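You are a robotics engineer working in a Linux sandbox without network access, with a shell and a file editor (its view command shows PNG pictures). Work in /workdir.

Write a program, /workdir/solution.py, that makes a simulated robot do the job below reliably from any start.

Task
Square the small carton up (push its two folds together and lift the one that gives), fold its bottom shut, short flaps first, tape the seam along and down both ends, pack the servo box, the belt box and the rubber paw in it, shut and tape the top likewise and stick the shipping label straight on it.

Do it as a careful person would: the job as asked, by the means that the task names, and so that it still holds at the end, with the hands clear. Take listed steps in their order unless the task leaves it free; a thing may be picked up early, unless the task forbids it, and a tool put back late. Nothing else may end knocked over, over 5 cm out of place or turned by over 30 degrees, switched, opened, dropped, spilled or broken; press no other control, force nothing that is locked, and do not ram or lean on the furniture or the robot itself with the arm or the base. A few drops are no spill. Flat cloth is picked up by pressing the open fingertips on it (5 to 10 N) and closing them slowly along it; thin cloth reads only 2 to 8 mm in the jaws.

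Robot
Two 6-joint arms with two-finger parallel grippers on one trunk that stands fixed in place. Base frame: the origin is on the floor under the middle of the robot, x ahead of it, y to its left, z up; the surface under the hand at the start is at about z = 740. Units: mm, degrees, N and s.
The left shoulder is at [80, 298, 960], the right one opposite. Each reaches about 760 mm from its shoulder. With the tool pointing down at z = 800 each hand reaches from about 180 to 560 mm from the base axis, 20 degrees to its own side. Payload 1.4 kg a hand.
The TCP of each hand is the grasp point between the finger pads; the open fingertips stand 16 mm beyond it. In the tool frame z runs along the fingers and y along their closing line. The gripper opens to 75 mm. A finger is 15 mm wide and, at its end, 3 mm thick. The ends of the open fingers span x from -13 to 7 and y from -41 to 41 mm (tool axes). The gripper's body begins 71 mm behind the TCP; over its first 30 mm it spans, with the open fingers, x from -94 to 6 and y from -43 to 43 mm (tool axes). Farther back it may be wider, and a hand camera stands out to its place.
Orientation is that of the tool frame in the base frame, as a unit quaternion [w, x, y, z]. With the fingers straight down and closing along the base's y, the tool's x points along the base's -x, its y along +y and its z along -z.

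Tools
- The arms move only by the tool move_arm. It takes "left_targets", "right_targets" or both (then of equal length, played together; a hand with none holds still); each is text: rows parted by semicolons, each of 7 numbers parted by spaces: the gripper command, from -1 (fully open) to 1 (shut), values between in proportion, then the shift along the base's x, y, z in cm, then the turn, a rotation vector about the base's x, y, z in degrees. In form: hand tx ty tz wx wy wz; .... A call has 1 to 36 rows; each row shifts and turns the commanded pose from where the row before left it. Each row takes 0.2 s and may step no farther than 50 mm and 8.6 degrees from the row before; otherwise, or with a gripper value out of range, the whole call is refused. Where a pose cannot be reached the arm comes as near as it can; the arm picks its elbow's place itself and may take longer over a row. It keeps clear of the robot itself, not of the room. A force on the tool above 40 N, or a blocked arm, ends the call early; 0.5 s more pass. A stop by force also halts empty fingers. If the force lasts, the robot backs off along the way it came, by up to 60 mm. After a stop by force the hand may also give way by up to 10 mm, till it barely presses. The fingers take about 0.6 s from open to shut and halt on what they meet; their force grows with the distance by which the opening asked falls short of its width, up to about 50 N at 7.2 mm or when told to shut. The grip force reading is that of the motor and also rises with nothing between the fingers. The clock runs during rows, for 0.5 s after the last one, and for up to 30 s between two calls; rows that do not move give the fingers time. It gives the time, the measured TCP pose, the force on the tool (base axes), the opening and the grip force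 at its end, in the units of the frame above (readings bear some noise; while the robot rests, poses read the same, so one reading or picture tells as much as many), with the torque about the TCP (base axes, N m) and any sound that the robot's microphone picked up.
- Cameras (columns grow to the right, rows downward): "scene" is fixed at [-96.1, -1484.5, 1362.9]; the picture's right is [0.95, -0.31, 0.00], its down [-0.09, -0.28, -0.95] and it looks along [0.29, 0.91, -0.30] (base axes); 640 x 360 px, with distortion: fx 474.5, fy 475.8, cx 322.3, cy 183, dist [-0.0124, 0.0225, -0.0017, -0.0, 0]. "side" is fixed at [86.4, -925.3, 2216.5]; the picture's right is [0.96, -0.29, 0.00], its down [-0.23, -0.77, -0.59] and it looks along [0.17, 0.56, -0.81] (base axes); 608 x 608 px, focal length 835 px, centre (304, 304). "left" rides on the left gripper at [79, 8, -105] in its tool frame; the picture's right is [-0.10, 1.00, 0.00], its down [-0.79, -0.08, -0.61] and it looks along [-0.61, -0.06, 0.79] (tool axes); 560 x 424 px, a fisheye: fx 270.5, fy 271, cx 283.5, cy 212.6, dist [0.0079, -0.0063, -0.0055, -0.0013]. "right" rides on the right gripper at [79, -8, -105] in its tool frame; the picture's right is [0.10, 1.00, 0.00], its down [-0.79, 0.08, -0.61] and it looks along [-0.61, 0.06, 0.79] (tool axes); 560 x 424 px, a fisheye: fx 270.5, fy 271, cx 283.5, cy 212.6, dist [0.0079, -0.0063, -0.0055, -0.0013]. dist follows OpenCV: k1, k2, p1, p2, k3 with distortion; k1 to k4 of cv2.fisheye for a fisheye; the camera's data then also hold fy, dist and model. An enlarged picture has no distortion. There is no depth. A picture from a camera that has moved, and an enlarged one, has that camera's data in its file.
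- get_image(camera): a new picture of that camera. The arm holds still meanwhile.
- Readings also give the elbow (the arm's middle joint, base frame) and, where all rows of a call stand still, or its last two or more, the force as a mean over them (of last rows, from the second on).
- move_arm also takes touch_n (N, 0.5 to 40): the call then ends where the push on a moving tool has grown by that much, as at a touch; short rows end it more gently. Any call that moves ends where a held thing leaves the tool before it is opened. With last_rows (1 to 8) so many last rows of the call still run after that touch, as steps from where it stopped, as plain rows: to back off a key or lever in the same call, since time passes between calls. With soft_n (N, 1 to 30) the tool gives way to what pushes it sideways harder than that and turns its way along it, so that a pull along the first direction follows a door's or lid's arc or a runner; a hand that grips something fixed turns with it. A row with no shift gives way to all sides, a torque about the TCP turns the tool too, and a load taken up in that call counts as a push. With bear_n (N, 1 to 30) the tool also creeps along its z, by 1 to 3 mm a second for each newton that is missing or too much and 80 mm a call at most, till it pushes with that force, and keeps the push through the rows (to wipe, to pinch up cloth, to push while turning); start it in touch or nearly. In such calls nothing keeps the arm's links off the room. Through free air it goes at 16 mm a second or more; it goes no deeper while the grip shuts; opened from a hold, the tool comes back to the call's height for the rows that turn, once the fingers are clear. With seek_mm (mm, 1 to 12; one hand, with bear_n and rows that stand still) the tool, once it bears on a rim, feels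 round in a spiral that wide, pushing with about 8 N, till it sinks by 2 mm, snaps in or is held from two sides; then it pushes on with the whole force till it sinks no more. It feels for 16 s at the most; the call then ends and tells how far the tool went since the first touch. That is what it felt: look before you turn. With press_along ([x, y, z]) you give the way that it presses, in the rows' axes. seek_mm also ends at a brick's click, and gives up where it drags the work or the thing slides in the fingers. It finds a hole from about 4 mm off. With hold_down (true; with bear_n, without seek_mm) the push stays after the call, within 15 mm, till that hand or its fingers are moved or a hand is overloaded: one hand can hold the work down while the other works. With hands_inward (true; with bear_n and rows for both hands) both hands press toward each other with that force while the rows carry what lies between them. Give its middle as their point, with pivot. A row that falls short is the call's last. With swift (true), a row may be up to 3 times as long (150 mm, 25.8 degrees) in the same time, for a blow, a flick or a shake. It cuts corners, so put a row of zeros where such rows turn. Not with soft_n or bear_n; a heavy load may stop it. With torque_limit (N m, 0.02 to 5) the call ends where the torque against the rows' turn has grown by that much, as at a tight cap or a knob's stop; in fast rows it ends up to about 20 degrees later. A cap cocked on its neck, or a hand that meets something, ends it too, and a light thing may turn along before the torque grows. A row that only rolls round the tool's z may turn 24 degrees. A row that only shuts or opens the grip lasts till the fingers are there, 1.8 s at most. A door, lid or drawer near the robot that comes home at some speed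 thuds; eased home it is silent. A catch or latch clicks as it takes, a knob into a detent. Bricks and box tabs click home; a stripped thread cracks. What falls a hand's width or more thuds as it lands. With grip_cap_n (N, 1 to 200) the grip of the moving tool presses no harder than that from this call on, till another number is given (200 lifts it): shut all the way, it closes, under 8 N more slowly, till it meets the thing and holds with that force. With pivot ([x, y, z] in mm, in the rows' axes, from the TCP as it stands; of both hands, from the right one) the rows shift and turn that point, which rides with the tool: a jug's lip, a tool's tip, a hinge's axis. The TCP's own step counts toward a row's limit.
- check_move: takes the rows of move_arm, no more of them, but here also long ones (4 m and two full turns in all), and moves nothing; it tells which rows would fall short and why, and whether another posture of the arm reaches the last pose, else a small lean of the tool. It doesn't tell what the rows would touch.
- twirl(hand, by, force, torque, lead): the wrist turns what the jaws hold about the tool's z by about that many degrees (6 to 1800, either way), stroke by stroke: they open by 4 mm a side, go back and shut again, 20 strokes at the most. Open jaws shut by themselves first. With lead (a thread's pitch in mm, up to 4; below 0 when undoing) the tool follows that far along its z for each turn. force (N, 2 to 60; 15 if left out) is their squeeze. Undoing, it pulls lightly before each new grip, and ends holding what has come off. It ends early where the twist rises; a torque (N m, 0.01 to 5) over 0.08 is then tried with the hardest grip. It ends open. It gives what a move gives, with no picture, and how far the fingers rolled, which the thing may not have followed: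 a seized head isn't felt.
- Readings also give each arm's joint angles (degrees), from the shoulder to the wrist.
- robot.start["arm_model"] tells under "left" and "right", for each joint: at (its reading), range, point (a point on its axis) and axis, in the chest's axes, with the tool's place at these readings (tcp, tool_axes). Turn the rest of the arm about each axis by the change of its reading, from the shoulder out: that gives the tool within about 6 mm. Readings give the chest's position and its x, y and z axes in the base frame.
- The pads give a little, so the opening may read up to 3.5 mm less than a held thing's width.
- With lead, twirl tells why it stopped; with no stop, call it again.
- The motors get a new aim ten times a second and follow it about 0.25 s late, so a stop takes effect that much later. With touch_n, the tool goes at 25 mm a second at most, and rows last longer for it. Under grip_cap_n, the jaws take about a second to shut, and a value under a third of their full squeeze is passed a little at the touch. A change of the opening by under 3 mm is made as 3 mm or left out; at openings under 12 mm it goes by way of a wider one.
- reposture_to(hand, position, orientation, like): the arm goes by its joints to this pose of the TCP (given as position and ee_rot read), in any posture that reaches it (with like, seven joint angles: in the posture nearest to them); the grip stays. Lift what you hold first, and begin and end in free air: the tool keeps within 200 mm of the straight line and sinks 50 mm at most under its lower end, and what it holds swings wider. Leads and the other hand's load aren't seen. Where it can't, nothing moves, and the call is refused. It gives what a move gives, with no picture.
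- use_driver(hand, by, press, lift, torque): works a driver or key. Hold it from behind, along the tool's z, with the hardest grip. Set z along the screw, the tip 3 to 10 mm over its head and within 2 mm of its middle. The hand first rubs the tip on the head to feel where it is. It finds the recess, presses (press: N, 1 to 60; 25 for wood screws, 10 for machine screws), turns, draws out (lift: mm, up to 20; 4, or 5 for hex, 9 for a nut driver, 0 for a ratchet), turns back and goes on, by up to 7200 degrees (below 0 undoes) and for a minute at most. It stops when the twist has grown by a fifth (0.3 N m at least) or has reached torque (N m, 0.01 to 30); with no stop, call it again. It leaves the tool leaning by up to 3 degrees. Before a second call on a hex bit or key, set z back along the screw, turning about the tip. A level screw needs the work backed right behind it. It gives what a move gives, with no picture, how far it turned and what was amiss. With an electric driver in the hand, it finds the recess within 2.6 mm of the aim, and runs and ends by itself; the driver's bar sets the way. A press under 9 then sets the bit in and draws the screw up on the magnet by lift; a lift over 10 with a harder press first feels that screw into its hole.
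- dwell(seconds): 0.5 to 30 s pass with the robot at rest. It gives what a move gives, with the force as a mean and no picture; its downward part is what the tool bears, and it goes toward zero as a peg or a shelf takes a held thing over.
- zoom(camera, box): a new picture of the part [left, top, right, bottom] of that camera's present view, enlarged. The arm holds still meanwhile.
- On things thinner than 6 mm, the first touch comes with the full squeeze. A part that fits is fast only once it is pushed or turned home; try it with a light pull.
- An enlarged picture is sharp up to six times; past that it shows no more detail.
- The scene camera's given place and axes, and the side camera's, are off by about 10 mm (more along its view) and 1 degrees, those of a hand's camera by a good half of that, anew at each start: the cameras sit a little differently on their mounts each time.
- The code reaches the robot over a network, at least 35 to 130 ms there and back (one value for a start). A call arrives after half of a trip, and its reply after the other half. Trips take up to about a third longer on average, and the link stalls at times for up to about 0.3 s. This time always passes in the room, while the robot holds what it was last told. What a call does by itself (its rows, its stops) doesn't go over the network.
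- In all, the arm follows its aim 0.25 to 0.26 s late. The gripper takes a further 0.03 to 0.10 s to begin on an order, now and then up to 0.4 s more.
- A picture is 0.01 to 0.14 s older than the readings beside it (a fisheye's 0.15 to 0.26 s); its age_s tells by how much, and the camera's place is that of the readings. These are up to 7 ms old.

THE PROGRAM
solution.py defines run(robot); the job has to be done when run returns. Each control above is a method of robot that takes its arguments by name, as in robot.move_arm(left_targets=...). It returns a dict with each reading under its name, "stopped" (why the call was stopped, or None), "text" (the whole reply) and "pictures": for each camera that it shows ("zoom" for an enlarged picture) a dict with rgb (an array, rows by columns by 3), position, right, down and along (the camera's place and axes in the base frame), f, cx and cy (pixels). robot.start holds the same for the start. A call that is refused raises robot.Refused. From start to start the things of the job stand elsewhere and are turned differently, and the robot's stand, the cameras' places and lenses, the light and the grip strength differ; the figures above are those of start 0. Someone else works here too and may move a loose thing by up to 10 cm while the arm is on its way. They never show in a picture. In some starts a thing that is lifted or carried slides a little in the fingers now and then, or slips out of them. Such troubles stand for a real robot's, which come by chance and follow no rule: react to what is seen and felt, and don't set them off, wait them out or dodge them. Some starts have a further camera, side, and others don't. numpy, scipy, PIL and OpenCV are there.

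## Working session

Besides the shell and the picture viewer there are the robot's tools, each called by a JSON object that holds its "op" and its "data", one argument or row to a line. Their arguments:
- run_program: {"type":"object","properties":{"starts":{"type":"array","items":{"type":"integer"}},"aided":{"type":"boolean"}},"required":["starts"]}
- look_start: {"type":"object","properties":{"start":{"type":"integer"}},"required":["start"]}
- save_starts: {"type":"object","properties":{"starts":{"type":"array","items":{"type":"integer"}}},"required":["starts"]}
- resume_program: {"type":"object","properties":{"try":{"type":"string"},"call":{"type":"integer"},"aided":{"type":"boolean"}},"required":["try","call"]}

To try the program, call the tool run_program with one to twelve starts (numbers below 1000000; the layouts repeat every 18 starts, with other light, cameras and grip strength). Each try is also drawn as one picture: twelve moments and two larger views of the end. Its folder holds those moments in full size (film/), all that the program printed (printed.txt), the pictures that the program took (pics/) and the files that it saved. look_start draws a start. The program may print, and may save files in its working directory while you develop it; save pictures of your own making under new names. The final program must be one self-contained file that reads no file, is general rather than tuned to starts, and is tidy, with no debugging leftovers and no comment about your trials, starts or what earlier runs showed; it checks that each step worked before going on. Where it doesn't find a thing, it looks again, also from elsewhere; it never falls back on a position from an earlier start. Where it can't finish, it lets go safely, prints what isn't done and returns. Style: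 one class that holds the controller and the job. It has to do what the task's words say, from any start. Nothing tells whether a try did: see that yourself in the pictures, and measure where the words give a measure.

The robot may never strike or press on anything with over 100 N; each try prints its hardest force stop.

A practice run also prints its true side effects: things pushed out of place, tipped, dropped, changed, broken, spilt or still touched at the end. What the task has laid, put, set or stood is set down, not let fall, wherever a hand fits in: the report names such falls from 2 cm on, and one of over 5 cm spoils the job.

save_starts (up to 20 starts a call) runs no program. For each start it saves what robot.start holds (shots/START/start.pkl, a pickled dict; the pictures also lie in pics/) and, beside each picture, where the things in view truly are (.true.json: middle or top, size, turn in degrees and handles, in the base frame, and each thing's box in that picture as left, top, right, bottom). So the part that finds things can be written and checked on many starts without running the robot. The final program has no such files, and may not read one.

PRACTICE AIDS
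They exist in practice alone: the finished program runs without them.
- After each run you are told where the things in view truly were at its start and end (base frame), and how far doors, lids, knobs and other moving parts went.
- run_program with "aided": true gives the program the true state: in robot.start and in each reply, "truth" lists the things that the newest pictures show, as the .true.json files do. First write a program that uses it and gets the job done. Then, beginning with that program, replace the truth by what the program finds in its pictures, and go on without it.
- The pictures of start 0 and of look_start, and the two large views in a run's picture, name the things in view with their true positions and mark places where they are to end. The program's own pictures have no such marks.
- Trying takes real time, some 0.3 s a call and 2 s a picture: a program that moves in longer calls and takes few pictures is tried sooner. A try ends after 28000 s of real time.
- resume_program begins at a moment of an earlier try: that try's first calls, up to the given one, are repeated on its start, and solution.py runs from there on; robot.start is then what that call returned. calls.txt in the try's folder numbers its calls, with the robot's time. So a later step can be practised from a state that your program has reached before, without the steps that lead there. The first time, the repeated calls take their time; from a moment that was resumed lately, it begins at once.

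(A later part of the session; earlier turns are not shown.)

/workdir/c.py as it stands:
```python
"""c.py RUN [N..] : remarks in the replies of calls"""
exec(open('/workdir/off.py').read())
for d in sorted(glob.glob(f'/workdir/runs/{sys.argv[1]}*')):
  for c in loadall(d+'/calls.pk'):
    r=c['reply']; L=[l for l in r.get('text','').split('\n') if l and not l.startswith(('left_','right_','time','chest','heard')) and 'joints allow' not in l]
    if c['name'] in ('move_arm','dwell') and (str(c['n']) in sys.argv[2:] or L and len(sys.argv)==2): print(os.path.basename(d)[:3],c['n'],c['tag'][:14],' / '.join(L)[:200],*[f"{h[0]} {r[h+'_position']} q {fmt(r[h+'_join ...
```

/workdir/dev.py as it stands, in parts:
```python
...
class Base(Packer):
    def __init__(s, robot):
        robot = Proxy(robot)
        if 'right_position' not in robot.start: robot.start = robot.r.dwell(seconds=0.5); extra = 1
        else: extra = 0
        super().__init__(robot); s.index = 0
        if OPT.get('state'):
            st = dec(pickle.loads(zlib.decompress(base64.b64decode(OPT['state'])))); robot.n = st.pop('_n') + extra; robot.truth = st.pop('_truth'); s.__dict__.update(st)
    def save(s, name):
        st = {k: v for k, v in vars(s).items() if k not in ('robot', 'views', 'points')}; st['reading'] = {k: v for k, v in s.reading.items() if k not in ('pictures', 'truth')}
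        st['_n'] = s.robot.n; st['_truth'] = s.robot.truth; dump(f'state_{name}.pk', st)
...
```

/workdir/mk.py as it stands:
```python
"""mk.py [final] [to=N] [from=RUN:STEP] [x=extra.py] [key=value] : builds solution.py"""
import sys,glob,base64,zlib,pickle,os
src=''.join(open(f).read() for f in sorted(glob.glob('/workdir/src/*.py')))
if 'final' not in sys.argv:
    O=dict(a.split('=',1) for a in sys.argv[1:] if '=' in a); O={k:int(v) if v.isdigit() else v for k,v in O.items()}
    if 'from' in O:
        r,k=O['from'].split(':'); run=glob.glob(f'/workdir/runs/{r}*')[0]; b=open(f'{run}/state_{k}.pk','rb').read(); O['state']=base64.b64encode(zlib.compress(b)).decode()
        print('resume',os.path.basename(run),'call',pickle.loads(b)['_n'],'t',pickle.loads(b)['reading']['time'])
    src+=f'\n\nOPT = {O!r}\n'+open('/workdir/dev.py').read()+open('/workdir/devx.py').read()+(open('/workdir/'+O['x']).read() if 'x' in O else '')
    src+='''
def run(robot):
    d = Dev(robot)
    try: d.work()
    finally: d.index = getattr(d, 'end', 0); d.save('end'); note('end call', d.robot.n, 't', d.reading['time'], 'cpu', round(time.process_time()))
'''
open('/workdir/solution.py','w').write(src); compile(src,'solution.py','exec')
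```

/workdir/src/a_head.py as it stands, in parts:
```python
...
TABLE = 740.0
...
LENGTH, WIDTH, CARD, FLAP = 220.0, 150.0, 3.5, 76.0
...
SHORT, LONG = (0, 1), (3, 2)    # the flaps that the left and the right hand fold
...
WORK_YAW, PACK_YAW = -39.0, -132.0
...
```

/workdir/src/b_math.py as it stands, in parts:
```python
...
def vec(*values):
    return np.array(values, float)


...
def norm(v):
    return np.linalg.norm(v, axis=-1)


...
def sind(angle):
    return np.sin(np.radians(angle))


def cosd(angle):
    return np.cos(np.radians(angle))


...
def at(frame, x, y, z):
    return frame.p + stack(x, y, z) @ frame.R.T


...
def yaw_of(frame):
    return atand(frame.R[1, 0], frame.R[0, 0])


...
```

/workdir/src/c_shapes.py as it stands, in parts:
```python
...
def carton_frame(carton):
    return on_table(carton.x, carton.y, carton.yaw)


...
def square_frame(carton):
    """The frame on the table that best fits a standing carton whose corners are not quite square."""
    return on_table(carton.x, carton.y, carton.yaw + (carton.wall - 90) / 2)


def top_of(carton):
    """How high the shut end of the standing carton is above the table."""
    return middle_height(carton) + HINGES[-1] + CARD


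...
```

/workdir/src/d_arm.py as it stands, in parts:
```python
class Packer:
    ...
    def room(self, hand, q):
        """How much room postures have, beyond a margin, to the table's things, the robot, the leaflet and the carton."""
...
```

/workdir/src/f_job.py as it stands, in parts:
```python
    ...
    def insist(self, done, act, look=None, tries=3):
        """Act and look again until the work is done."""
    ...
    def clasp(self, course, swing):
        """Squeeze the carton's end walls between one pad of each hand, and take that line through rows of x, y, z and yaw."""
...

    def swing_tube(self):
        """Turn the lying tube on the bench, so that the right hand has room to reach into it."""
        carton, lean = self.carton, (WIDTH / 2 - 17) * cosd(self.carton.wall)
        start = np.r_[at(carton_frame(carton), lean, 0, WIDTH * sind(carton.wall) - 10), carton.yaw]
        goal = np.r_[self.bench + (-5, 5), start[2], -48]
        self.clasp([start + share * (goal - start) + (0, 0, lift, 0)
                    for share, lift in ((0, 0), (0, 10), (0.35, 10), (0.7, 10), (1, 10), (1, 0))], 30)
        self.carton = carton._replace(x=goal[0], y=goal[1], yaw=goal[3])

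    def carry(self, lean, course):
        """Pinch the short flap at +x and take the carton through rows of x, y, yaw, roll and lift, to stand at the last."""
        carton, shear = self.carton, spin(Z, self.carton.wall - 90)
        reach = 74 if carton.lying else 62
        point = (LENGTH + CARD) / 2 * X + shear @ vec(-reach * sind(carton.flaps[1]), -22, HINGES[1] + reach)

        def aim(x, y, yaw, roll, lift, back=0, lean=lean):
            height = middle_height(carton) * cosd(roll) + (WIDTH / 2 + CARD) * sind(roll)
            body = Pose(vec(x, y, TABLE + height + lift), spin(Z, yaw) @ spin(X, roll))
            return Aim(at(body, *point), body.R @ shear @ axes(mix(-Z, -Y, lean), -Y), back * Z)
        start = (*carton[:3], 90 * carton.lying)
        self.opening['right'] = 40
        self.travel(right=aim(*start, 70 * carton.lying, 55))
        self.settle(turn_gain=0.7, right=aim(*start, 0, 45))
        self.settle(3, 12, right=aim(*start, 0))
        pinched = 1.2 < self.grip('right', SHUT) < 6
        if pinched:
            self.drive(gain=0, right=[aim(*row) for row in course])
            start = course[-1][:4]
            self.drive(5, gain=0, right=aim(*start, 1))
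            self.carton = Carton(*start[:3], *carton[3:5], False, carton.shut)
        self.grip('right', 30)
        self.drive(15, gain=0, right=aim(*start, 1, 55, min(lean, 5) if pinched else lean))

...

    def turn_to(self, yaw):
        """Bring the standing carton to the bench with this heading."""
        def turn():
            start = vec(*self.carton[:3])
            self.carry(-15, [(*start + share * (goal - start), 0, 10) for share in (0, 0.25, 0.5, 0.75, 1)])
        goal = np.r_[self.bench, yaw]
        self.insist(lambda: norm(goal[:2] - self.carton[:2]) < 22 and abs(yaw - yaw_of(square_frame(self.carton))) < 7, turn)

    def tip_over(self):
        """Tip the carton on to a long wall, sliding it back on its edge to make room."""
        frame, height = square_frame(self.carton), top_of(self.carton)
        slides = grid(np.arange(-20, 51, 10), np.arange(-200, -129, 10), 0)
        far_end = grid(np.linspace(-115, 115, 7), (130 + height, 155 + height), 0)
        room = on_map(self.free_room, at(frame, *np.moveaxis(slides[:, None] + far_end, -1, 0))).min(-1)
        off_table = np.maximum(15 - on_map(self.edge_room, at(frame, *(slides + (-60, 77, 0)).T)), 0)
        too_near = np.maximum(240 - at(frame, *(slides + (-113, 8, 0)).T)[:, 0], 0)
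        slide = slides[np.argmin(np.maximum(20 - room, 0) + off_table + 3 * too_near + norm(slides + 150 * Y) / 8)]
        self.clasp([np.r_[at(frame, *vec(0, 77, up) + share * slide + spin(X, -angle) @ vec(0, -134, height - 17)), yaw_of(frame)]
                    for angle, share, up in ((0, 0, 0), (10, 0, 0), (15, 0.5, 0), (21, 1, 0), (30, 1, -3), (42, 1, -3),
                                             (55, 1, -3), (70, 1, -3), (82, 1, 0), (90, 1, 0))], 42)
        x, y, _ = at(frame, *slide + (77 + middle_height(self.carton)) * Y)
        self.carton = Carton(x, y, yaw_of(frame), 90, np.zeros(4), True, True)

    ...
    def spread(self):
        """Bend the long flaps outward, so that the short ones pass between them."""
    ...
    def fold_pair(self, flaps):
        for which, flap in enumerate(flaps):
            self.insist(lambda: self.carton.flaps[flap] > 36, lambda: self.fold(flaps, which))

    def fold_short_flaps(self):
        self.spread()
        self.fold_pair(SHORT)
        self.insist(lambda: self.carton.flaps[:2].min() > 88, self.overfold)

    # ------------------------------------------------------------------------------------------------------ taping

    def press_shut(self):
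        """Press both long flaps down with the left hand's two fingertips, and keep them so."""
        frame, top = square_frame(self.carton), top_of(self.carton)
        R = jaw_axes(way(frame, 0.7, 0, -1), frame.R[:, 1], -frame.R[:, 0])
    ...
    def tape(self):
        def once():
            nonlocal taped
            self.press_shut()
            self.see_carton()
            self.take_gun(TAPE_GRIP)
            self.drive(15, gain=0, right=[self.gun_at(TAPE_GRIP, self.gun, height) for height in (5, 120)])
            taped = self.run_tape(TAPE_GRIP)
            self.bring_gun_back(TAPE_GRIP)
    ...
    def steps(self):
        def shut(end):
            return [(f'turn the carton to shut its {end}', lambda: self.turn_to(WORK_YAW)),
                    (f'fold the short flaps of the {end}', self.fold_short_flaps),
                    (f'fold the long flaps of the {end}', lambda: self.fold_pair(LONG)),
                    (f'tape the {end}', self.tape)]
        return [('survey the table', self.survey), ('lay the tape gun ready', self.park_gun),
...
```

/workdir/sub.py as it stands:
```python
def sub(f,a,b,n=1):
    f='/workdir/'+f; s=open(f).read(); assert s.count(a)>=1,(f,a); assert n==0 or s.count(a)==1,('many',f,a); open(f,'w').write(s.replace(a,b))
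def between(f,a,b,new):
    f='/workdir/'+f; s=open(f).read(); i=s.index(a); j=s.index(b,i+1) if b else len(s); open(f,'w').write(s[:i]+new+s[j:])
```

View /workdir/start0/pics/000_side.png

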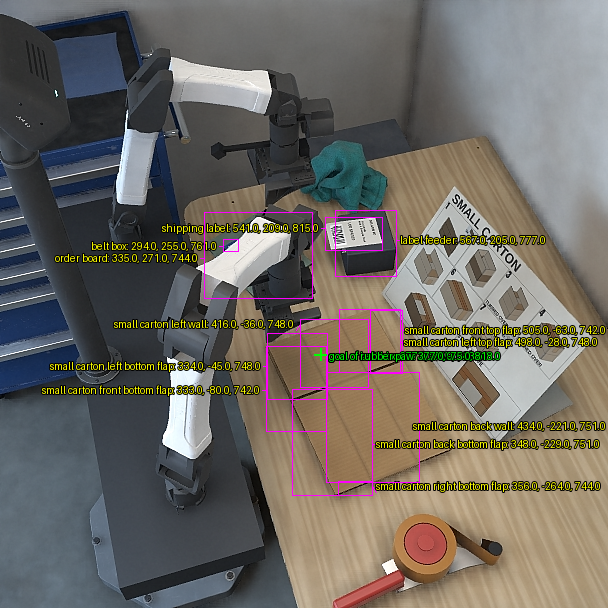

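```bash
cd /workdir && cat sub.py && cat > /tmp/e1.py <<'EOF'
from sub import *
f='src/f_job.py'
between(f,"    def swing_tube(self):","    def carry(self, lean, course):",'''    def shift_carton(self, start, goal):
        """Clasp the carton along the line at x, y, z and yaw, and carry it just clear of the table to x, y and yaw."""
        change = np.insert(goal, 2, start[2]) - start
        self.clasp([start + share * change + (0, 0, lift, 0)
                    for share, lift in ((0, 0), (0, 9), (0.35, 9), (0.7, 9), (1, 9), (1, 0))], 30)
        self.carton = self.carton._replace(x=goal[0], y=goal[1], yaw=goal[2])

    def swing_tube(self):
        """Turn the lying tube on the bench, so that the right hand has room to reach into it."""
        carton = self.carton
        line = at(carton_frame(carton), (WIDTH / 2 - 17) * cosd(carton.wall), 0, WIDTH * sind(carton.wall) - 10)
        self.shift_carton(np.r_[line, carton.yaw], np.r_[self.bench + (-5, 5), -48])

''')
between(f,"    def turn_to(self, yaw):","    def tip_over(self):",'''    def turn_to(self, yaw, within=7):
        """Bring the standing carton to the bench with this heading: by a short flap while that stands up, else clasped."""
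        def turn():
            start, goal = vec(*self.carton[:3]), np.r_[self.bench, yaw - (self.carton.wall - 90) / 2]
            if self.carton.flaps[1] < 20:
                self.carry(-15, [(*start + share * (goal - start), 0, 10) for share in (0, 0.25, 0.5, 0.75, 1)])
            else:
                self.shift_carton(np.insert(start, 2, TABLE + top_of(self.carton) - 30), goal)

        def is_there():
            return norm(self.bench - self.carton[:2]) < 3.5 * within and abs(yaw - yaw_of(square_frame(self.carton))) < within
        self.insist(is_there, turn)

''')
sub(f,'''        """Tip the carton on to a long wall, sliding it back on its edge to make room."""
''','''        """Tip the carton on to a long wall, sliding it back on its edge to make room."""
        self.turn_to(WORK_YAW - 6, 6)
''')
sub(f,'''            nonlocal taped
''','''            nonlocal taped
            self.turn_to(WORK_YAW + 1, 8)
''')
sub(f,'''    def fold_short_flaps(self):
        self.spread()
        self.fold_pair(SHORT)
        self.insist(lambda: self.carton.flaps[:2].min() > 88, self.overfold)
''','''    def fold_short_flaps(self):
        self.turn_to(WORK_YAW, 6)
        self.spread()
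        self.fold_pair(SHORT)
        self.insist(lambda: self.carton.flaps[:2].min() > 88, self.overfold)

    def fold_long_flaps(self):
        self.turn_to(WORK_YAW - 2, 8)
        self.fold_pair(LONG)
''')
sub(f,'''            return [(f'turn the carton to shut its {end}', lambda: self.turn_to(WORK_YAW)),
                    (f'fold the short flaps of the {end}', self.fold_short_flaps),
                    (f'fold the long flaps of the {end}', lambda: self.fold_pair(LONG)),
''','''            return [(f'turn the carton to shut its {end}', lambda: self.turn_to(WORK_YAW, 6)),
                    (f'fold the short flaps of the {end}', self.fold_short_flaps),
                    (f'fold the long flaps of the {end}', self.fold_long_flaps),
''')
sub(f,'''        self.turn_to(WORK_YAW, 6)
        self.spread()
''','''        self.spread()
''')
sub('dev.py',"robot.truth = st.pop('_truth'); s.__dict__.update(st)","robot.truth = st.pop('_truth'); s.__dict__.update(st); s.put_back = s.put_back or {}")
sub('dev.py',"if k not in ('robot', 'views', 'points')}","if k not in ('robot', 'views', 'points', 'put_back')}")
EOF
python3 /tmp/e1.py 2>&1 || PYTHONPATH=/workdir python3 /tmp/e1.py; python3 dry.py 425 -70; python3 mk.py from=064:8
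```

```text
def sub(f,a,b,n=1):
    f='/workdir/'+f; s=open(f).read(); assert s.count(a)>=1,(f,a); assert n==0 or s.count(a)==1,('many',f,a); open(f,'w').write(s.replace(a,b))
def between(f,a,b,new):
    f='/workdir/'+f; s=open(f).read(); i=s.index(a); j=s.index(b,i+1) if b else len(s); open(f,'w').write(s[:i]+new+s[j:])
1 lay the tape gun ready 8 calls 20 s 2 pics 
2 lay the flat carton out 7 calls 26 s 2 pics 
3 square the carton up 18 calls 46 s 3 pics arms 34
4 stand it on its top 22 calls 51 s 4 pics rlean -4
5 turn the carton to shut its bottom 8 calls 21 s 2 pics rlean -4
6 fold the short flaps of the bottom 62 calls 131 s 6 pics rlean -14
7 fold the long flaps of the bottom 33 calls 66 s 4 pics 
8 tape the bottom 56 calls 119 s 4 pics 
9 tip the carton over 32 calls 65 s 4 pics rlean -4
10 stand it on its bottom 8 calls 23 s 2 pics 
11 turn it for packing 0 calls 0 s 0 pics 
12 turn the carton to shut its top 8 calls 18 s 2 pics 
13 fold the short flaps of the top 60 calls 124 s 6 pics rlean -4
14 fold the long flaps of the top 32 calls 62 s 4 pics 
15 tape the top 56 calls 119 s 4 pics 
16 put the tape gun back 8 calls 23 s 2 pics 
[425. -70.] 3:arms 34 | 4:rlean -4 | 5:rlean -4 | 6:rlean -14 | 9:rlean -4 | 13:rlean -4
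resume 064_start2 call 316 t 624.2
```

{"op": "resume_program", "data": {
  "try": "064_start2",
  "call": 316,
  "aided": true
}}

```text
start 2: the program ran to its end; ended at 1556 s after 462 calls; force stops 0; side effects: none; picture: runs/065_start2/film.png
truly, at the start (base frame, mm): small carton middle [511.0, -93.0, 742.0], turned -179.0 degrees; servo box middle [440.0, 171.0, 764.0], turned 150.0 degrees; small carton inside top [510.0, -51.0, 818.0], turned -179.0 degrees; belt box middle [352.0, 130.0, 761.0], turned 145.0 degrees; rubber paw middle [352.0, 226.0, 764.0], turned -33.0 degrees; shipping label middle [552.0, 205.0, 815.0], turned -90.0 degrees; small carton back wall middle [361.0, -97.0, 751.0], turned to 178.0 degrees (shut 90.0, open 0.0); small carton right top flap middle [328.0, -180.0, 744.0], turned to -0.0 degrees (shut 90.0, open 0.0); small carton back top flap middle [363.0, -183.0, 751.0], turned to 0.0 degrees (shut 90.0, open 0.0); small carton right bottom flap middle [324.0, -15.0, 744.0], turned to -0.0 degrees (shut 90.0, open 0.0); small carton back bottom flap middle [359.0, -10.0, 751.0], turned to 0.0 degrees (shut 90.0, open 0.0); small carton front top flap middle [513.0, -179.0, 742.0], turned to 0.0 degrees (shut 90.0, open 0.0); small carton front bottom flap middle [509.0, -7.0, 742.0], turned to 0.0 degrees (shut 90.0, open 0.0); small carton left wall middle [546.0, -92.0, 748.0], turned to 2.0 degrees (shut 90.0, open 0.0); small carton left top flap middle [548.0, -175.0, 748.0], turned to 0.0 degrees (shut 90.0, open 0.0); small carton left bottom flap middle [544.0, -10.0, 748.0], turned to 0.0 degrees (shut 90.0, open 0.0)
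truly, at the end (base frame, mm): small carton middle [473.0, -57.0, 790.0], turned -46.0 degrees; servo box middle [440.0, 171.0, 764.0], turned 150.0 degrees; belt box middle [352.0, 130.0, 761.0], turned 145.0 degrees; rubber paw middle [352.0, 226.0, 764.0], turned -33.0 degrees; shipping label middle [552.0, 205.0, 815.0], turned -90.0 degrees; small carton left top flap middle [369.0, -59.0, 828.0], turned to 98.6 degrees (shut 90.0, open 0.0); red tape gun middle [461.0, -453.0, 769.0], turned -1.0 degrees; small carton front top flap middle [445.0, -84.0, 838.0], turned to 90.5 degrees (shut 90.0, open 0.0); small carton left wall middle [342.0, -33.0, 790.0], turned to 87.4 degrees (shut 90.0, open 0.0); small carton back top flap middle [394.0, -142.0, 838.0], turned to 90.4 degrees (shut 90.0, open 0.0); small carton right top flap middle [470.0, -167.0, 828.0], turned to 99.2 degrees (shut 90.0, open 0.0); small carton left bottom flap middle [370.0, -59.0, 749.0], turned to 94.4 degrees (shut 90.0, open 0.0); small carton right wall middle [498.0, -193.0, 790.0], turned to 87.4 degrees (shut 90.0, open 0.0); small carton back wall middle [367.0, -169.0, 790.0], turned to 92.6 degrees (shut 90.0, open 0.0); small carton front bottom flap middle [445.0, -84.0, 742.0], turned to 90.0 degrees (shut 90.0, open 0.0); order board middle [376.0, 168.0, 744.0], turned 147.0 degrees
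truly, parts that move: small carton back wall turns from 90 (shut) to 0 (open) degrees: 178 at the start, 77.9 to 178 on the way, 92.6 at the end; small carton right top flap turns from 90 (shut) to 0 (open) degrees: -0 at the start, -2.8 to 170.1 on the way, 99.2 at the end; small carton back top flap turns from 90 (shut) to 0 (open) degrees: 0 at the start, -19.2 to 90.6 on the way, 90.4 at the end; small carton right bottom flap turns from 90 (shut) to 0 (open) degrees: -0 at the start, -0 to 170.9 on the way, 95.3 at the end; small carton back bottom flap turns from 90 (shut) to 0 (open) degrees: 0 at the start, -12.9 to 90.5 on the way, 90 at the end; small carton front top flap turns from 90 (shut) to 0 (open) degrees: 0 at the start, -15.4 to 90.5 on the way, 90.5 at the end; small carton front bottom flap turns from 90 (shut) to 0 (open) degrees: 0 at the start, -17.6 to 90.5 on the way, 90 at the end; small carton left wall turns from 90 (shut) to 0 (open) degrees: 2 at the start, 2 to 102.1 on the way, 87.4 at the end
the tape does not take hold; looking again
a move ended early: stopped in row 2 (left hand): the held thing left the tool; the commanded pose is now the measured one; looking again
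a move ended early: out of reach; looking again
a move ended early: out of reach; looking again
The carton is packed, taped and labelled.
```

```bash
cd /workdir && cat runs/065_start2/notes.txt | cut -c1-220; ls runs/065_start2/*.jpg
```

```text
== 8 tape the bottom call 316 t 624.2 cpu 0
332   carton 0.20 guess 430 -115 -37 87 96 101 49 49 fit 438 -113 -34 90 98 104 56 47 true 504 -48 -75 88 98 99 39 48 z 864 2.1s
344   carton 0.11 guess 438 -113 -34 90 90 90 90 90 fit 438 -113 -34 90 90 90 90 90 true 504 -48 -75 88 98 99 39 48 z 864 3.0s
346   carton 0.25 guess 438 -113 -34 90 90 90 90 90 fit 499 -37 -74 89 87 90 42 50 true 504 -48 -75 88 98 99 39 48 z 864 4.2s
349   gun True 475 -596 30 ([458.0, -608.0, 769.0], 28.0, 0)
356   in hand [0.4 0.  2.2] [-0.  -0.8  0. ] False
375   carton 0.30 guess 499 -37 -74 89 87 90 42 50 fit 525 -6 -56 88 97 103 42 46 true 527 -21 -58 88 98 99 39 45 z 864 6.1s
391   carton 0.23 guess 430 -115 -37 88 97 103 42 46 fit 428 -111 -34 89 96 103 51 47 true 425 -102 -43 87 98 99 50 48 z 864 2.1s
405   carton 0.27 guess 428 -111 -34 89 96 103 51 47 fit 445 -76 -36 87 97 102 41 49 true 442 -87 -38 87 98 99 40 48 z 864 4.2s
421   carton 0.24 guess 430 -115 -36 87 97 102 41 49 fit 430 -106 -37 83 91 101 52 48 true 428 -112 -40 87 98 99 50 47 z 864 2.1s
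432   carton 0.21 guess 430 -106 -37 83 90 90 90 90 fit 426 -102 -38 88 92 92 94 92 true 427 -113 -39 87 98 98 90 90 z 864 1.6s
435   gun True 475 -595 30 ([457.0, -608.0, 769.0], 28.0, 0)
443   in hand [1.1 0.  0.9] [ 0.  -0.4  0. ] False
493   carton 0.25 guess 426 -102 -38 88 92 92 94 92 fit 429 -97 -36 87 91 90 87 74 true 428 -108 -38 87 98 98 90 90 z 864 4.6s
494 s8 wall 87 b 98 98 90 90 t 1 1 3 1 [378.0, -166.0, 864.0] -38.0 90
== 9 tip the carton over call 494 t 1007.2 cpu 33
510   carton 0.26 guess 430 -115 -43 87 91 90 87 74 fit 429 -114 -42 88 90 90 89 77 true 427 -126 -44 87 98 98 90 90 z 864 2.4s
531   carton 0.29 guess 458 -84 -44 90 0 0 0 0 fit 458 -82 -44 92 2 1 -6 7 true 459 -94 -45 93 1 1 1 3 z 895 0.3s
532 s9 wall 87 b 97 98 90 90 t 1 1 3 1 [457.0, -92.0, 895.0] -45.0 180
== 10 stand it on its bottom call 532 t 1086.3 cpu 36
546   carton 0.25 guess 422 -127 -132 92 2 1 -6 7 fit 417 -128 -132 92 1 3 2 4 true 419 -137 -134 93 1 -0 1 3 z 790 2.3s
547 s10 wall 87 b 95 96 90 90 t 1 0 3 1 [477.0, -188.0, 790.0] -134.0 90
== 11 turn it for packing call 547 t 1114.2 cpu 38
548 s11 wall 87 b 95 96 90 90 t 1 0 3 1 [477.0, -188.0, 790.0] -134.0 90
== 12 turn the carton to shut its top call 548 t 1114.2 cpu 38
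561   carton 0.25 guess 430 -115 -40 92 1 3 2 4 fit 434 -116 -42 93 2 3 2 5 true 434 -128 -44 93 1 1 1 3 z 790 2.4s
562 s12 wall 87 b 95 96 90 90 t 1 1 3 1 [485.0, -70.0, 790.0] -44.0 90
== 13 fold the short flaps of the top call 562 t 1138.3 cpu 41
591   carton 0.28 guess 434 -116 -42 93 48 3 -5 -5 fit 437 -118 -46 93 50 3 -6 -4 true 435 -129 -48 93 49 2 -6 -3 z 790 2.3s
598   carton 0.28 guess 437 -118 -46 93 50 3 -6 -4 fit 437 -118 -46 93 51 3 -6 -3 true 435 -129 -48 93 49 2 -6 -3 z 790 2.7s
617   carton 0.30 guess 437 -118 -46 93 51 48 -6 -3 fit 430 -112 -48 93 50 46 -6 -2 true 428 -123 -50 93 49 45 -6 -3 z 790 2.2s
624   carton 0.29 guess 430 -112 -48 93 50 46 -6 -2 fit 430 -112 -48 93 50 46 -6 -3 true 428 -123 -50 93 49 45 -6 -3 z 790 2.2s
648   carton 0.29 guess 430 -112 -48 93 98 98 -6 -3 fit 428 -112 -48 93 99 101 -6 -3 true 427 -124 -50 93 99 99 -6 -3 z 790 2.6s
649 s13 wall 87 b 95 96 90 90 t 99 99 -3 -6 [484.0, -72.0, 790.0] -50.0 90
== 14 fold the long flaps of the top call 649 t 1300.1 cpu 54
668   carton 0.32 guess 428 -112 -48 93 99 101 -6 48 fit 424 -120 -46 92 98 101 3 48 true 422 -130 -48 93 99 99 2 48 z 790 2.6s
686   carton 0.35 guess 424 -120 -46 92 98 101 48 48 fit 426 -116 -45 92 98 101 50 48 true 423 -126 -47 93 99 99 50 48 z 790 2.1s
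687 s14 wall 87 b 94 95 90 90 t 99 99 48 50 [477.0, -71.0, 790.0] -47.0 90
== 15 tape the top call 687 t 1372.6 cpu 59
697   carton 0.25 guess 426 -116 -45 92 90 90 90 90 fit 421 -113 -45 94 91 90 89 90 true 423 -128 -46 93 99 99 91 90 z 790 1.5s
699   gun True 473 -594 30 ([456.0, -607.0, 769.0], 28.0, 0)
708   in hand [-0.2  0.   2.3] [ 0.  -0.5  0. ] False
758   carton 0.30 guess 421 -113 -45 94 91 90 89 90 fit 420 -102 -44 92 90 90 53 94 true 420 -113 -46 93 99 99 90 90 z 790 7.0s
759 s15 wall 87 b 94 95 90 90 t 99 99 90 90 [473.0, -57.0, 790.0] -46.0 90
== 16 put the tape gun back call 759 t 1516.6 cpu 68
761   gun True 471 -595 28 ([458.0, -606.0, 769.0], 27.0, 0)
777   gun True 469 -439 1 ([461.0, -453.0, 769.0], -1.0, 0)
778 s16 wall 87 b 94 95 90 90 t 99 99 90 90 [473.0, -57.0, 790.0] -46.0 90
end call 778 t 1555.8 cpu 69
runs/065_start2/493_s8.jpg
runs/065_start2/531_s9.jpg
runs/065_start2/546_s10.jpg
runs/065_start2/547_s11.jpg
runs/065_start2/561_s12.jpg
runs/065_start2/648_s13.jpg
runs/065_start2/686_s14.jpg
runs/065_start2/758_s15.jpg
runs/065_start2/777_s16.jpg
```

View /workdir/runs/065_start2/film.png

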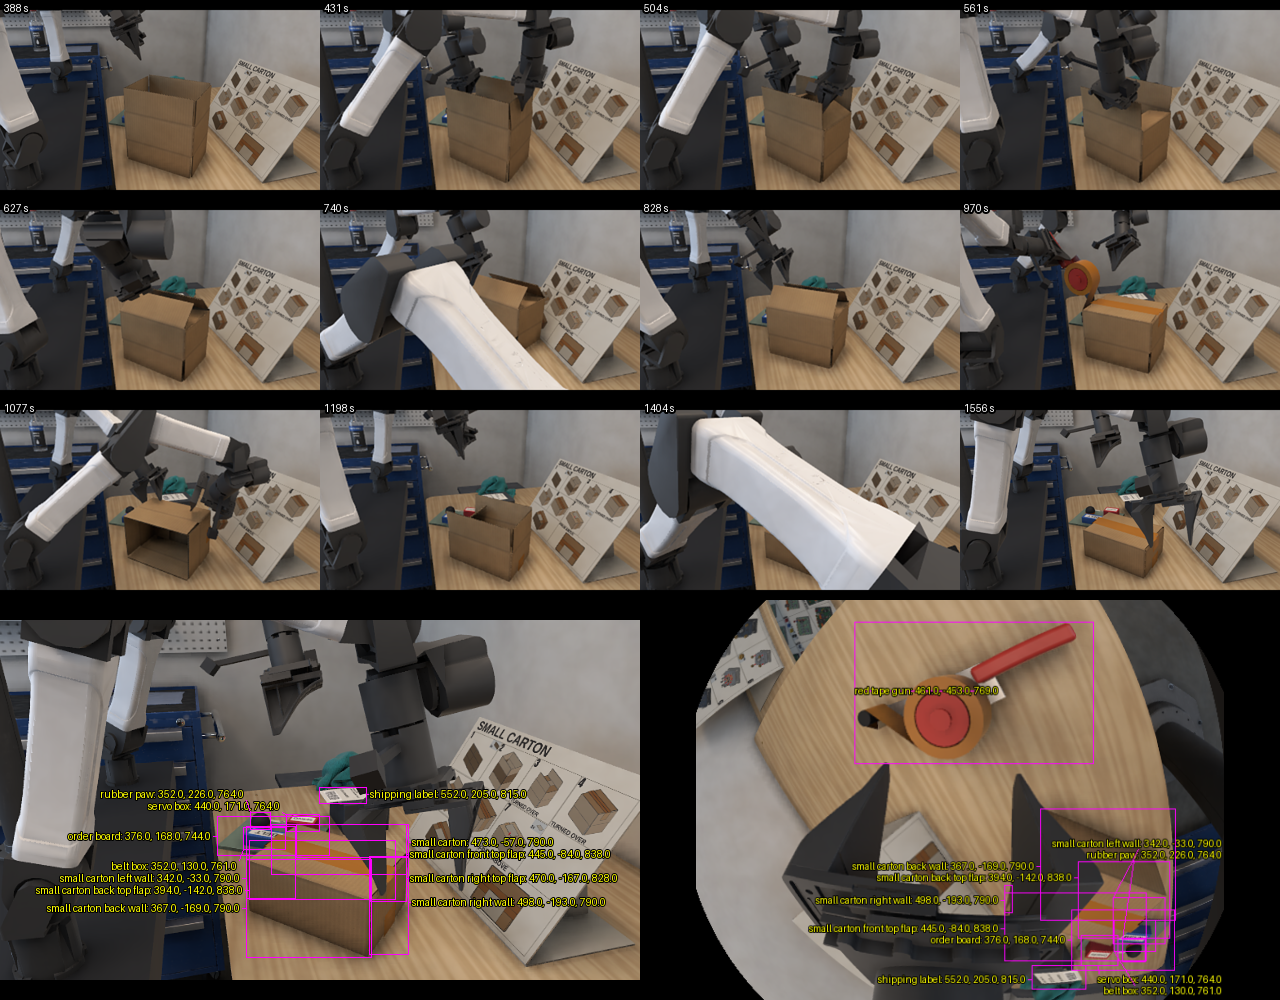

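```bash
cd /workdir && tail -5 runs/064_start2/notes.txt | cut -c1-200; grep -n "== 8" -B3 runs/064_start2/notes.txt | cut -c1-200; awk '$1<=405' runs/065_start2/moves.txt | cut -c1-230; python3 c.py 065
```

```text
    raise RuntimeError(f'{tries} tries did not do it')
RuntimeError: 3 tries did not do it

435 s8 wall 87 b 98 99 90 90 t 0 4 2 -8 [565.0, -140.0, 864.0] 4.0 90
end call 437 t 857.4 cpu 42
22->> 0 87 l 3 81 172 F -4 -0 -1 | r -4 -16 177 F 1 -2 6 | wall 87 b 98 100 85 48 t 0 0 -1 2 [359.0, -185.0, 864.0] -47.0 90
23-315   carton 0.31 guess 420 -125 -49 87 96 101 48 48 fit 421 -120 -45 87 96 101 49 49 true 418 -131 -47 87 98 100 47 48 z 864 2.2s
24-316 s7 wall 87 b 98 100 47 48 t 0 0 0 1 [360.0, -181.0, 864.0] -47.0 90
25:== 8 tape the bottom call 316 t 624.2 cpu 16
319 clasp | l at 334 -31 896 miss -4 2 -11 lag -3 2 -8 0 0 0 F -3 4 7 w 74.8 | r at 514 -209 904 miss -1 -1 -18 lag -1 -1 -13 0 0 0 F -2 -2 5 w 74.8 
320 clasp | l at 336 -30 895 miss 0 -6 -10 lag -2 -1 -12 0 0 0 F -8 7 10 w 74.8 | r at 516 -207 904 miss -10 3 -18 lag -6 1 -22 0 0 0 F 6 -6 12 w 74.8 
321 clasp | l at 344 -43 889 miss -3 3 -3 lag -2 -1 -14 0 0 0 F -8 10 4 w 75.0 | r at 502 -197 886 miss -1 -3 -0 lag -7 -0 -22 0 0 0 F -1 -4 4 w 75.0 
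322 clasp | l at 343 -43 889 miss -2 3 5 lag -2 -1 -11 0 0 0 F -6 7 -0 w 75.0 | r at 501 -198 886 miss 0 -2 8 lag -8 -1 -18 0 0 0 F 1 -4 2 w 75.0 
323 clasp | l at 342 -46 890 miss -2 3 5 lag -2 -1 -9 0 0 0 F -4 4 2 w 75.0 | r at 505 -195 887 miss 4 1 8 lag -6 0 -14 0 0 0 F -1 -3 -1 w 75.0 
324 clasp | l at 340 -46 890 miss -1 1 5 lag -2 -1 -6 0 0 0 F -7 7 -0 w 75.0 | r at 509 -189 888 miss 7 1 7 lag -5 2 -10 0 0 0 F 2 -4 2 w 74.9 
325 clasp | l at 339 -47 890 miss 0 -0 4 lag -2 -1 -4 0 0 0 F -4 5 0 w 75.0 | r at 515 -181 892 miss 6 -2 2 lag -4 3 -9 0 0 0 F -3 -2 -0 w 75.0 
326 clasp | l at 339 -47 890 miss 0 -0 -4 lag -2 -1 -7 0 0 0 F -6 7 4 w 75.0 | r at 515 -181 892 miss 6 -2 -7 lag -3 4 -13 0 0 0 F 6 -5 6 w 74.9 
327 clasp | l at 332 -50 884 miss -5 12 2 lag -2 -1 -7 0 0 0 F -0 -1 2 w 75.0 | r at 521 -183 889 miss 12 -9 -3 lag -3 4 -13 0 0 0 F -6 1 3 w 74.8 
328 clasp | l at 317 -33 923 miss 1 1 17 lag -2 -1 -7 0 0 0 F -1 2 -1 w 75.0 | r at 532 -188 923 miss 9 -9 18 lag -3 4 -13 0 0 0 F 2 0 -0 w 74.8 
334 press_shut | l at 403 -91 972 miss 1 -0 5 lag 1 -0 4 0 0 0 F 2 -1 0 w 75.0 
335 press_shut | l at 404 -91 974 miss 1 -0 3 lag 2 -0 7 0 0 0 F -2 2 -2 w 75.0 
336 press_shut | l at 406 -92 981 miss -1 1 -4 lag 1 1 4 0 0 0 F -2 3 -1 w 75.0 
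337 press_shut | l at 406 -92 979 miss -1 1 -2 lag -0 2 2 0 0 0 F 0 -2 1 w 75.0 
338 press_shut | l at 403 -90 955 miss 1 -1 7 lag 0 1 5 0 0 0 F 4 -5 2 w 75.0 
339 press_shut | l at 390 -75 922 miss 14 -15 24 lag 6 -5 15 0 0 0 F 0 -0 1 w 75.0 
340 press_shut | l at 385 -71 891 miss 19 -20 39 lag 13 -13 25 0 0 0 F 1 -1 0 w 60.1 
341 press_shut | l at 388 -73 877 miss 17 -17 43 lag 20 -20 25 0 0 0 F -4 5 -2 w 37.9 
342 press_shut | l at 391 -78 864 miss 14 -12 52 lag 25 -25 25 0 0 0 F -4 6 -2 w 30.0 
350 take_gun | r at 448 -631 812 miss -1 1 -8 lag -1 1 -6 0 1 -1 F 1 -0 1 w 61.7 
351 take_gun | r at 448 -630 805 miss -1 0 -1 lag -2 1 -7 0 1 -1 F -1 1 2 w 61.7 
352 take_gun | r at 447 -630 763 miss -0 0 -1 lag -2 2 -8 0 1 -1 F -0 -0 1 w 61.7 
354 once | r at 445 -628 868 miss 2 -2 14 lag -2 2 -8 0 1 -1 F 1 -2 -6 w 21.8 
357 run_tape | r at 540 -178 887 miss -1 2 -1 lag -1 1 -1 0 0 0 F 1 0 -4 w 21.8 
358 run_tape | r at 538 -167 887 miss -2 0 -2 lag -1 2 -2 1 0 -0 F 0 0 -4 w 21.8 
359 run_tape | r at 535 -162 886 miss 0 0 -0 lag -1 2 -2 1 -0 -0 F 5 -0 -2 w 21.8 
360 stick | r at 525 -132 888 miss 8 -20 -3 lag -0 2 -3 -0 -0 -1 F 0 -1 -4 w 21.8 
361 stick | r at 521 -118 890 miss 11 -35 -5 lag 0 2 -6 -2 -1 -2 F 2 -1 -2 w 21.8 
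362 stick | r at 517 -102 891 miss 16 -50 -5 lag 1 2 -8 -4 -1 -4 F 2 -1 -4 w 21.8 
363 stick | r at 517 -92 892 miss 15 -60 -6 lag -0 2 -11 -5 -1 -5 F 2 -2 -4 w 21.8 
365 withdraw | l at 382 -70 967 miss -2 -3 -0 lag 0 0 0 0 0 0 F -4 5 -3 w 46.1 
367 lay_gun | r at 450 -634 790 miss -3 4 -10 lag -2 3 -8 1 1 -1 F 0 -0 -3 w 21.8 
368 lay_gun | r at 447 -630 780 miss 0 1 -0 lag -2 4 -8 1 1 -1 F -2 4 -4 w 21.8 
369 lay_gun | r at 445 -630 761 miss 1 -0 1 lag -2 4 -8 1 1 -1 F -2 3 3 w 21.8 
371 lay_gun | r at 443 -624 852 miss 4 -5 20 lag -2 4 -8 1 1 -1 F 0 1 -0 w 74.5 
378 clasp | l at 456 102 895 miss -2 -1 -10 lag -1 -1 -7 0 0 0 F 0 2 5 w 74.5 | r at 600 -112 908 miss -4 -1 -22 lag -3 -0 -15 0 0 0 F -6 -1 3 w 75.0 
379 clasp | l at 460 104 894 miss -1 -11 -8 lag -2 -6 -11 0 0 0 F -7 7 6 w 74.3 | r at 603 -110 906 miss -12 4 -20 lag -8 2 -25 0 0 0 F 4 -4 9 w 75.0 
380 clasp | l at 471 88 892 miss -8 0 -6 lag -5 -8 -14 0 0 0 F -7 9 4 w 75.0 | r at 590 -95 893 miss -2 -5 -8 lag -10 0 -25 0 0 0 F 4 -6 6 w 75.0 
381 clasp | l at 470 88 892 miss -8 1 3 lag -7 -10 -13 0 0 0 F -2 7 2 w 75.0 | r at 590 -95 893 miss -1 -5 1 lag -12 -1 -24 0 0 0 F 5 -5 5 w 75.0 
382 clasp | l at 426 43 890 miss -8 -1 5 lag -10 -12 -10 0 0 0 F 0 5 3 w 75.0 | r at 569 -124 892 miss -4 -7 3 lag -15 -3 -23 0 0 0 F 6 -4 4 w 75.0 
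383 clasp | l at 377 -9 889 miss -1 4 6 lag -9 -11 -7 0 0 0 F -1 4 4 w 75.0 | r at 544 -154 890 miss -2 -6 4 lag -17 -5 -21 0 0 0 F 4 -2 5 w 75.0 
384 clasp | l at 334 -51 889 miss 6 4 5 lag -7 -9 -5 0 0 0 F -4 6 1 w 75.0 | r at 515 -177 890 miss 5 -6 5 lag -17 -6 -18 0 0 0 F 5 -2 4 w 75.0 
385 clasp | l at 335 -50 889 miss 5 4 -3 lag -5 -6 -6 0 0 0 F -5 4 3 w 75.0 | r at 515 -177 889 miss 5 -6 -4 lag -18 -7 -20 0 0 0 F 7 -2 6 w 75.0 
386 clasp | l at 327 -50 883 miss -0 12 2 lag -5 -6 -6 0 0 0 F 1 -2 1 w 74.8 | r at 517 -182 887 miss 16 -10 -1 lag -18 -7 -20 0 0 0 F -4 3 3 w 75.0 
387 clasp | l at 314 -35 925 miss 6 4 15 lag -5 -6 -6 0 0 0 F 0 -0 -1 w 74.6 | r at 518 -199 914 miss 22 0 27 lag -18 -7 -20 0 0 0 F 3 0 0 w 75.0 
393 press_shut | l at 393 -88 977 miss 1 -0 1 lag 1 -0 1 0 0 0 F 0 -2 2 w 74.6 
394 press_shut | l at 394 -88 961 miss 1 -1 1 lag 1 -1 1 0 0 0 F 2 -1 2 w 74.6 
395 press_shut | l at 384 -79 925 miss 11 -10 20 lag 5 -4 9 0 0 0 F 0 -1 2 w 74.6 
396 press_shut | l at 382 -82 918 miss 12 -6 12 lag 10 -7 14 0 0 0 F -1 -0 5 w 59.6 
397 press_shut | l at 384 -90 923 miss 11 1 -3 lag 15 -7 13 0 0 0 F -2 2 13 w 38.5 
398 FAILED a move ended early: stopped in row 2 (left hand): the held thing left the tool; the commanded pose is now the measured one
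400 withdraw | l at 370 -81 1013 miss -0 -6 1 lag 0 0 0 0 0 0 F -4 5 -4 w 47.0 
065 398 tape the botto stopped in row 2 (left hand): the held thing left the tool; the commanded pose is now the measured one
065 592 fold the short left hand out of reach, approached as far as the arm can: row 12 (row 12: the arm would meet the other arm; short by 3.0 mm and 1.0 degrees)
065 618 fold the short left hand out of reach, approached as far as the arm can: row 13 (row 13: the arm would meet the other arm; short by 11.0 mm and 3.0 degrees)
```

```bash
cd /workdir; ls -la --time-style=full-iso runs/065_start2 | head -30; ls runs | tail -22; cat t2.py t3.py
```

```text
total 6668
drwxr-xr-x  4 agent agent    4096 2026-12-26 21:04:35.864073298 +0000 .
drwxr-xr-x 66 agent agent    4096 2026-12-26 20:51:27.428108706 +0000 ..
-rw-r--r--  1 agent agent   71078 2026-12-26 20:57:57.472091190 +0000 493_s8.jpg
-rw-r--r--  1 agent agent   72197 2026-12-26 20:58:41.776089200 +0000 531_s9.jpg
-rw-r--r--  1 agent agent   71939 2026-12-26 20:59:02.423967634 +0000 546_s10.jpg
-rw-r--r--  1 agent agent   71988 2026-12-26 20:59:02.862250781 +0000 547_s11.jpg
-rw-r--r--  1 agent agent   70026 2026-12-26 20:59:19.397340973 +0000 561_s12.jpg
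-rw-r--r--  1 agent agent   70440 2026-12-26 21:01:00.295675404 +0000 648_s13.jpg
-rw-r--r--  1 agent agent   73154 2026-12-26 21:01:39.876231702 +0000 686_s14.jpg
-rw-r--r--  1 agent agent   72986 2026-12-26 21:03:43.812040294 +0000 758_s15.jpg
-rw-r--r--  1 agent agent   73255 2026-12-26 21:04:02.985777445 +0000 777_s16.jpg
-rw-r--r--  1 agent agent 1000666 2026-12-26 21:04:02.980074775 +0000 calls.pk
-rw-r--r--  1 agent agent   16493 1970-01-01 00:00:00.000000000 +0000 calls.txt
drwxr-xr-x  2 agent agent    4096 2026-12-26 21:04:35.848073299 +0000 film
-rw-r--r--  1 agent agent 1502273 1970-01-01 00:00:00.000000000 +0000 film.png
-rw-r--r--  1 agent agent  115121 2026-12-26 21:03:40.876075768 +0000 fits.pk
-rw-r--r--  1 agent agent   31627 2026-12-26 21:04:00.020074908 +0000 moves.txt
-rw-r--r--  1 agent agent    4410 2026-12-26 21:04:02.987709566 +0000 notes.txt
drwxr-xr-x  2 agent agent    4096 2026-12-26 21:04:02.971252361 +0000 pics
-rw-r--r--  1 agent agent     319 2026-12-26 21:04:02.985777445 +0000 printed.txt
-rw-r--r--  1 agent agent  302817 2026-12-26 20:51:27.432609644 +0000 solution.py
-rw-r--r--  1 agent agent  276309 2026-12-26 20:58:41.779224314 +0000 state_10.pk
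-rw-r--r--  1 agent agent  276333 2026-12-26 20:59:02.425643761 +0000 state_11.pk
-rw-r--r--  1 agent agent  276333 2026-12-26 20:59:02.863850276 +0000 state_12.pk
-rw-r--r--  1 agent agent  276304 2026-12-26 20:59:19.398651308 +0000 state_13.pk
-rw-r--r--  1 agent agent  276311 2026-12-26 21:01:00.297337484 +0000 state_14.pk
-rw-r--r--  1 agent agent  276309 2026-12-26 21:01:39.878029360 +0000 state_15.pk
-rw-r--r--  1 agent agent  276284 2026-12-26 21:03:43.812075636 +0000 state_16.pk
-rw-r--r--  1 agent agent  276364 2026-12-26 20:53:22.526239700 +0000 state_8.pk
044_start0
045_start0
046_start0
047_start0
048_start0
049_start0
050_start0
051_start0
052_start0
053_start0
054_start0
055_start0
056_start0
057_start2
058_start2
059_start2
060_start2
061_start2
062_start2
063_start2
064_start2
065_start2
exec(open('off.py').read())
from concurrent.futures import ProcessPoolExecutor
def cases(runs):
    for r in runs:
        V={v.n:v for v in load_views(r)}
        for f in loadall(rundir(r)+'/fits.pk'):
            if not f['before'].lying and all(n in V for n in f['views']): yield r,f,[V[n] for n in f['views']]
if __name__=='__main__':
  P=blank()
  for r,f,views in cases(sys.argv[1:]):
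    if f['score']<0.12 or len(views)<2: continue
    c=f['after']; tr=true_numbers(f['truth'],c); shape=carton_shape(c); g=carton_numbers(c); maps=blurred_edges(views,1.5); t=time.time()
    A=np.arange(-28,113,4); out=[]
    for k in range(4):
        E=[]
        for a in A:
            h=g.copy(); h[4+k]=a; s,n=edge_score(views,maps,shape,h); E.append((s(h[None])[0],n))
        E=np.array(E); out.append(' '.join(f"{A[(E[:,1]*(E[:,0]-b)).argmax()]:3d}" for b in (0.04,0.08,0.12)))
    print(r,f['views'],f"{f['score']:.2f} true {fmt(tr[4:])} fit {fmt(g[4:])} | "+' | '.join(out),f'{time.time()-t:.1f}')
exec(open('t2.py').read().split("if __name__")[0])
ims=[]
want=[(a.split(':')[0],int(a.split(':')[1])) for a in sys.argv[1:]]
for r,f,views in cases(sorted({w[0] for w in want})):
    if (r,f['views'][-1]) in want:
        c=f['after']; S=carton_shape(c)(carton_numbers(c))
        for v in views: ims.append(cv2.resize(crop(v,draw(v,S),S),(600,600)))
while len(ims)%2: ims.append(0*ims[0])
cv2.imwrite('v/a.png',np.vstack([np.hstack(ims[i:i+2]) for i in range(0,len(ims),2)]))
```

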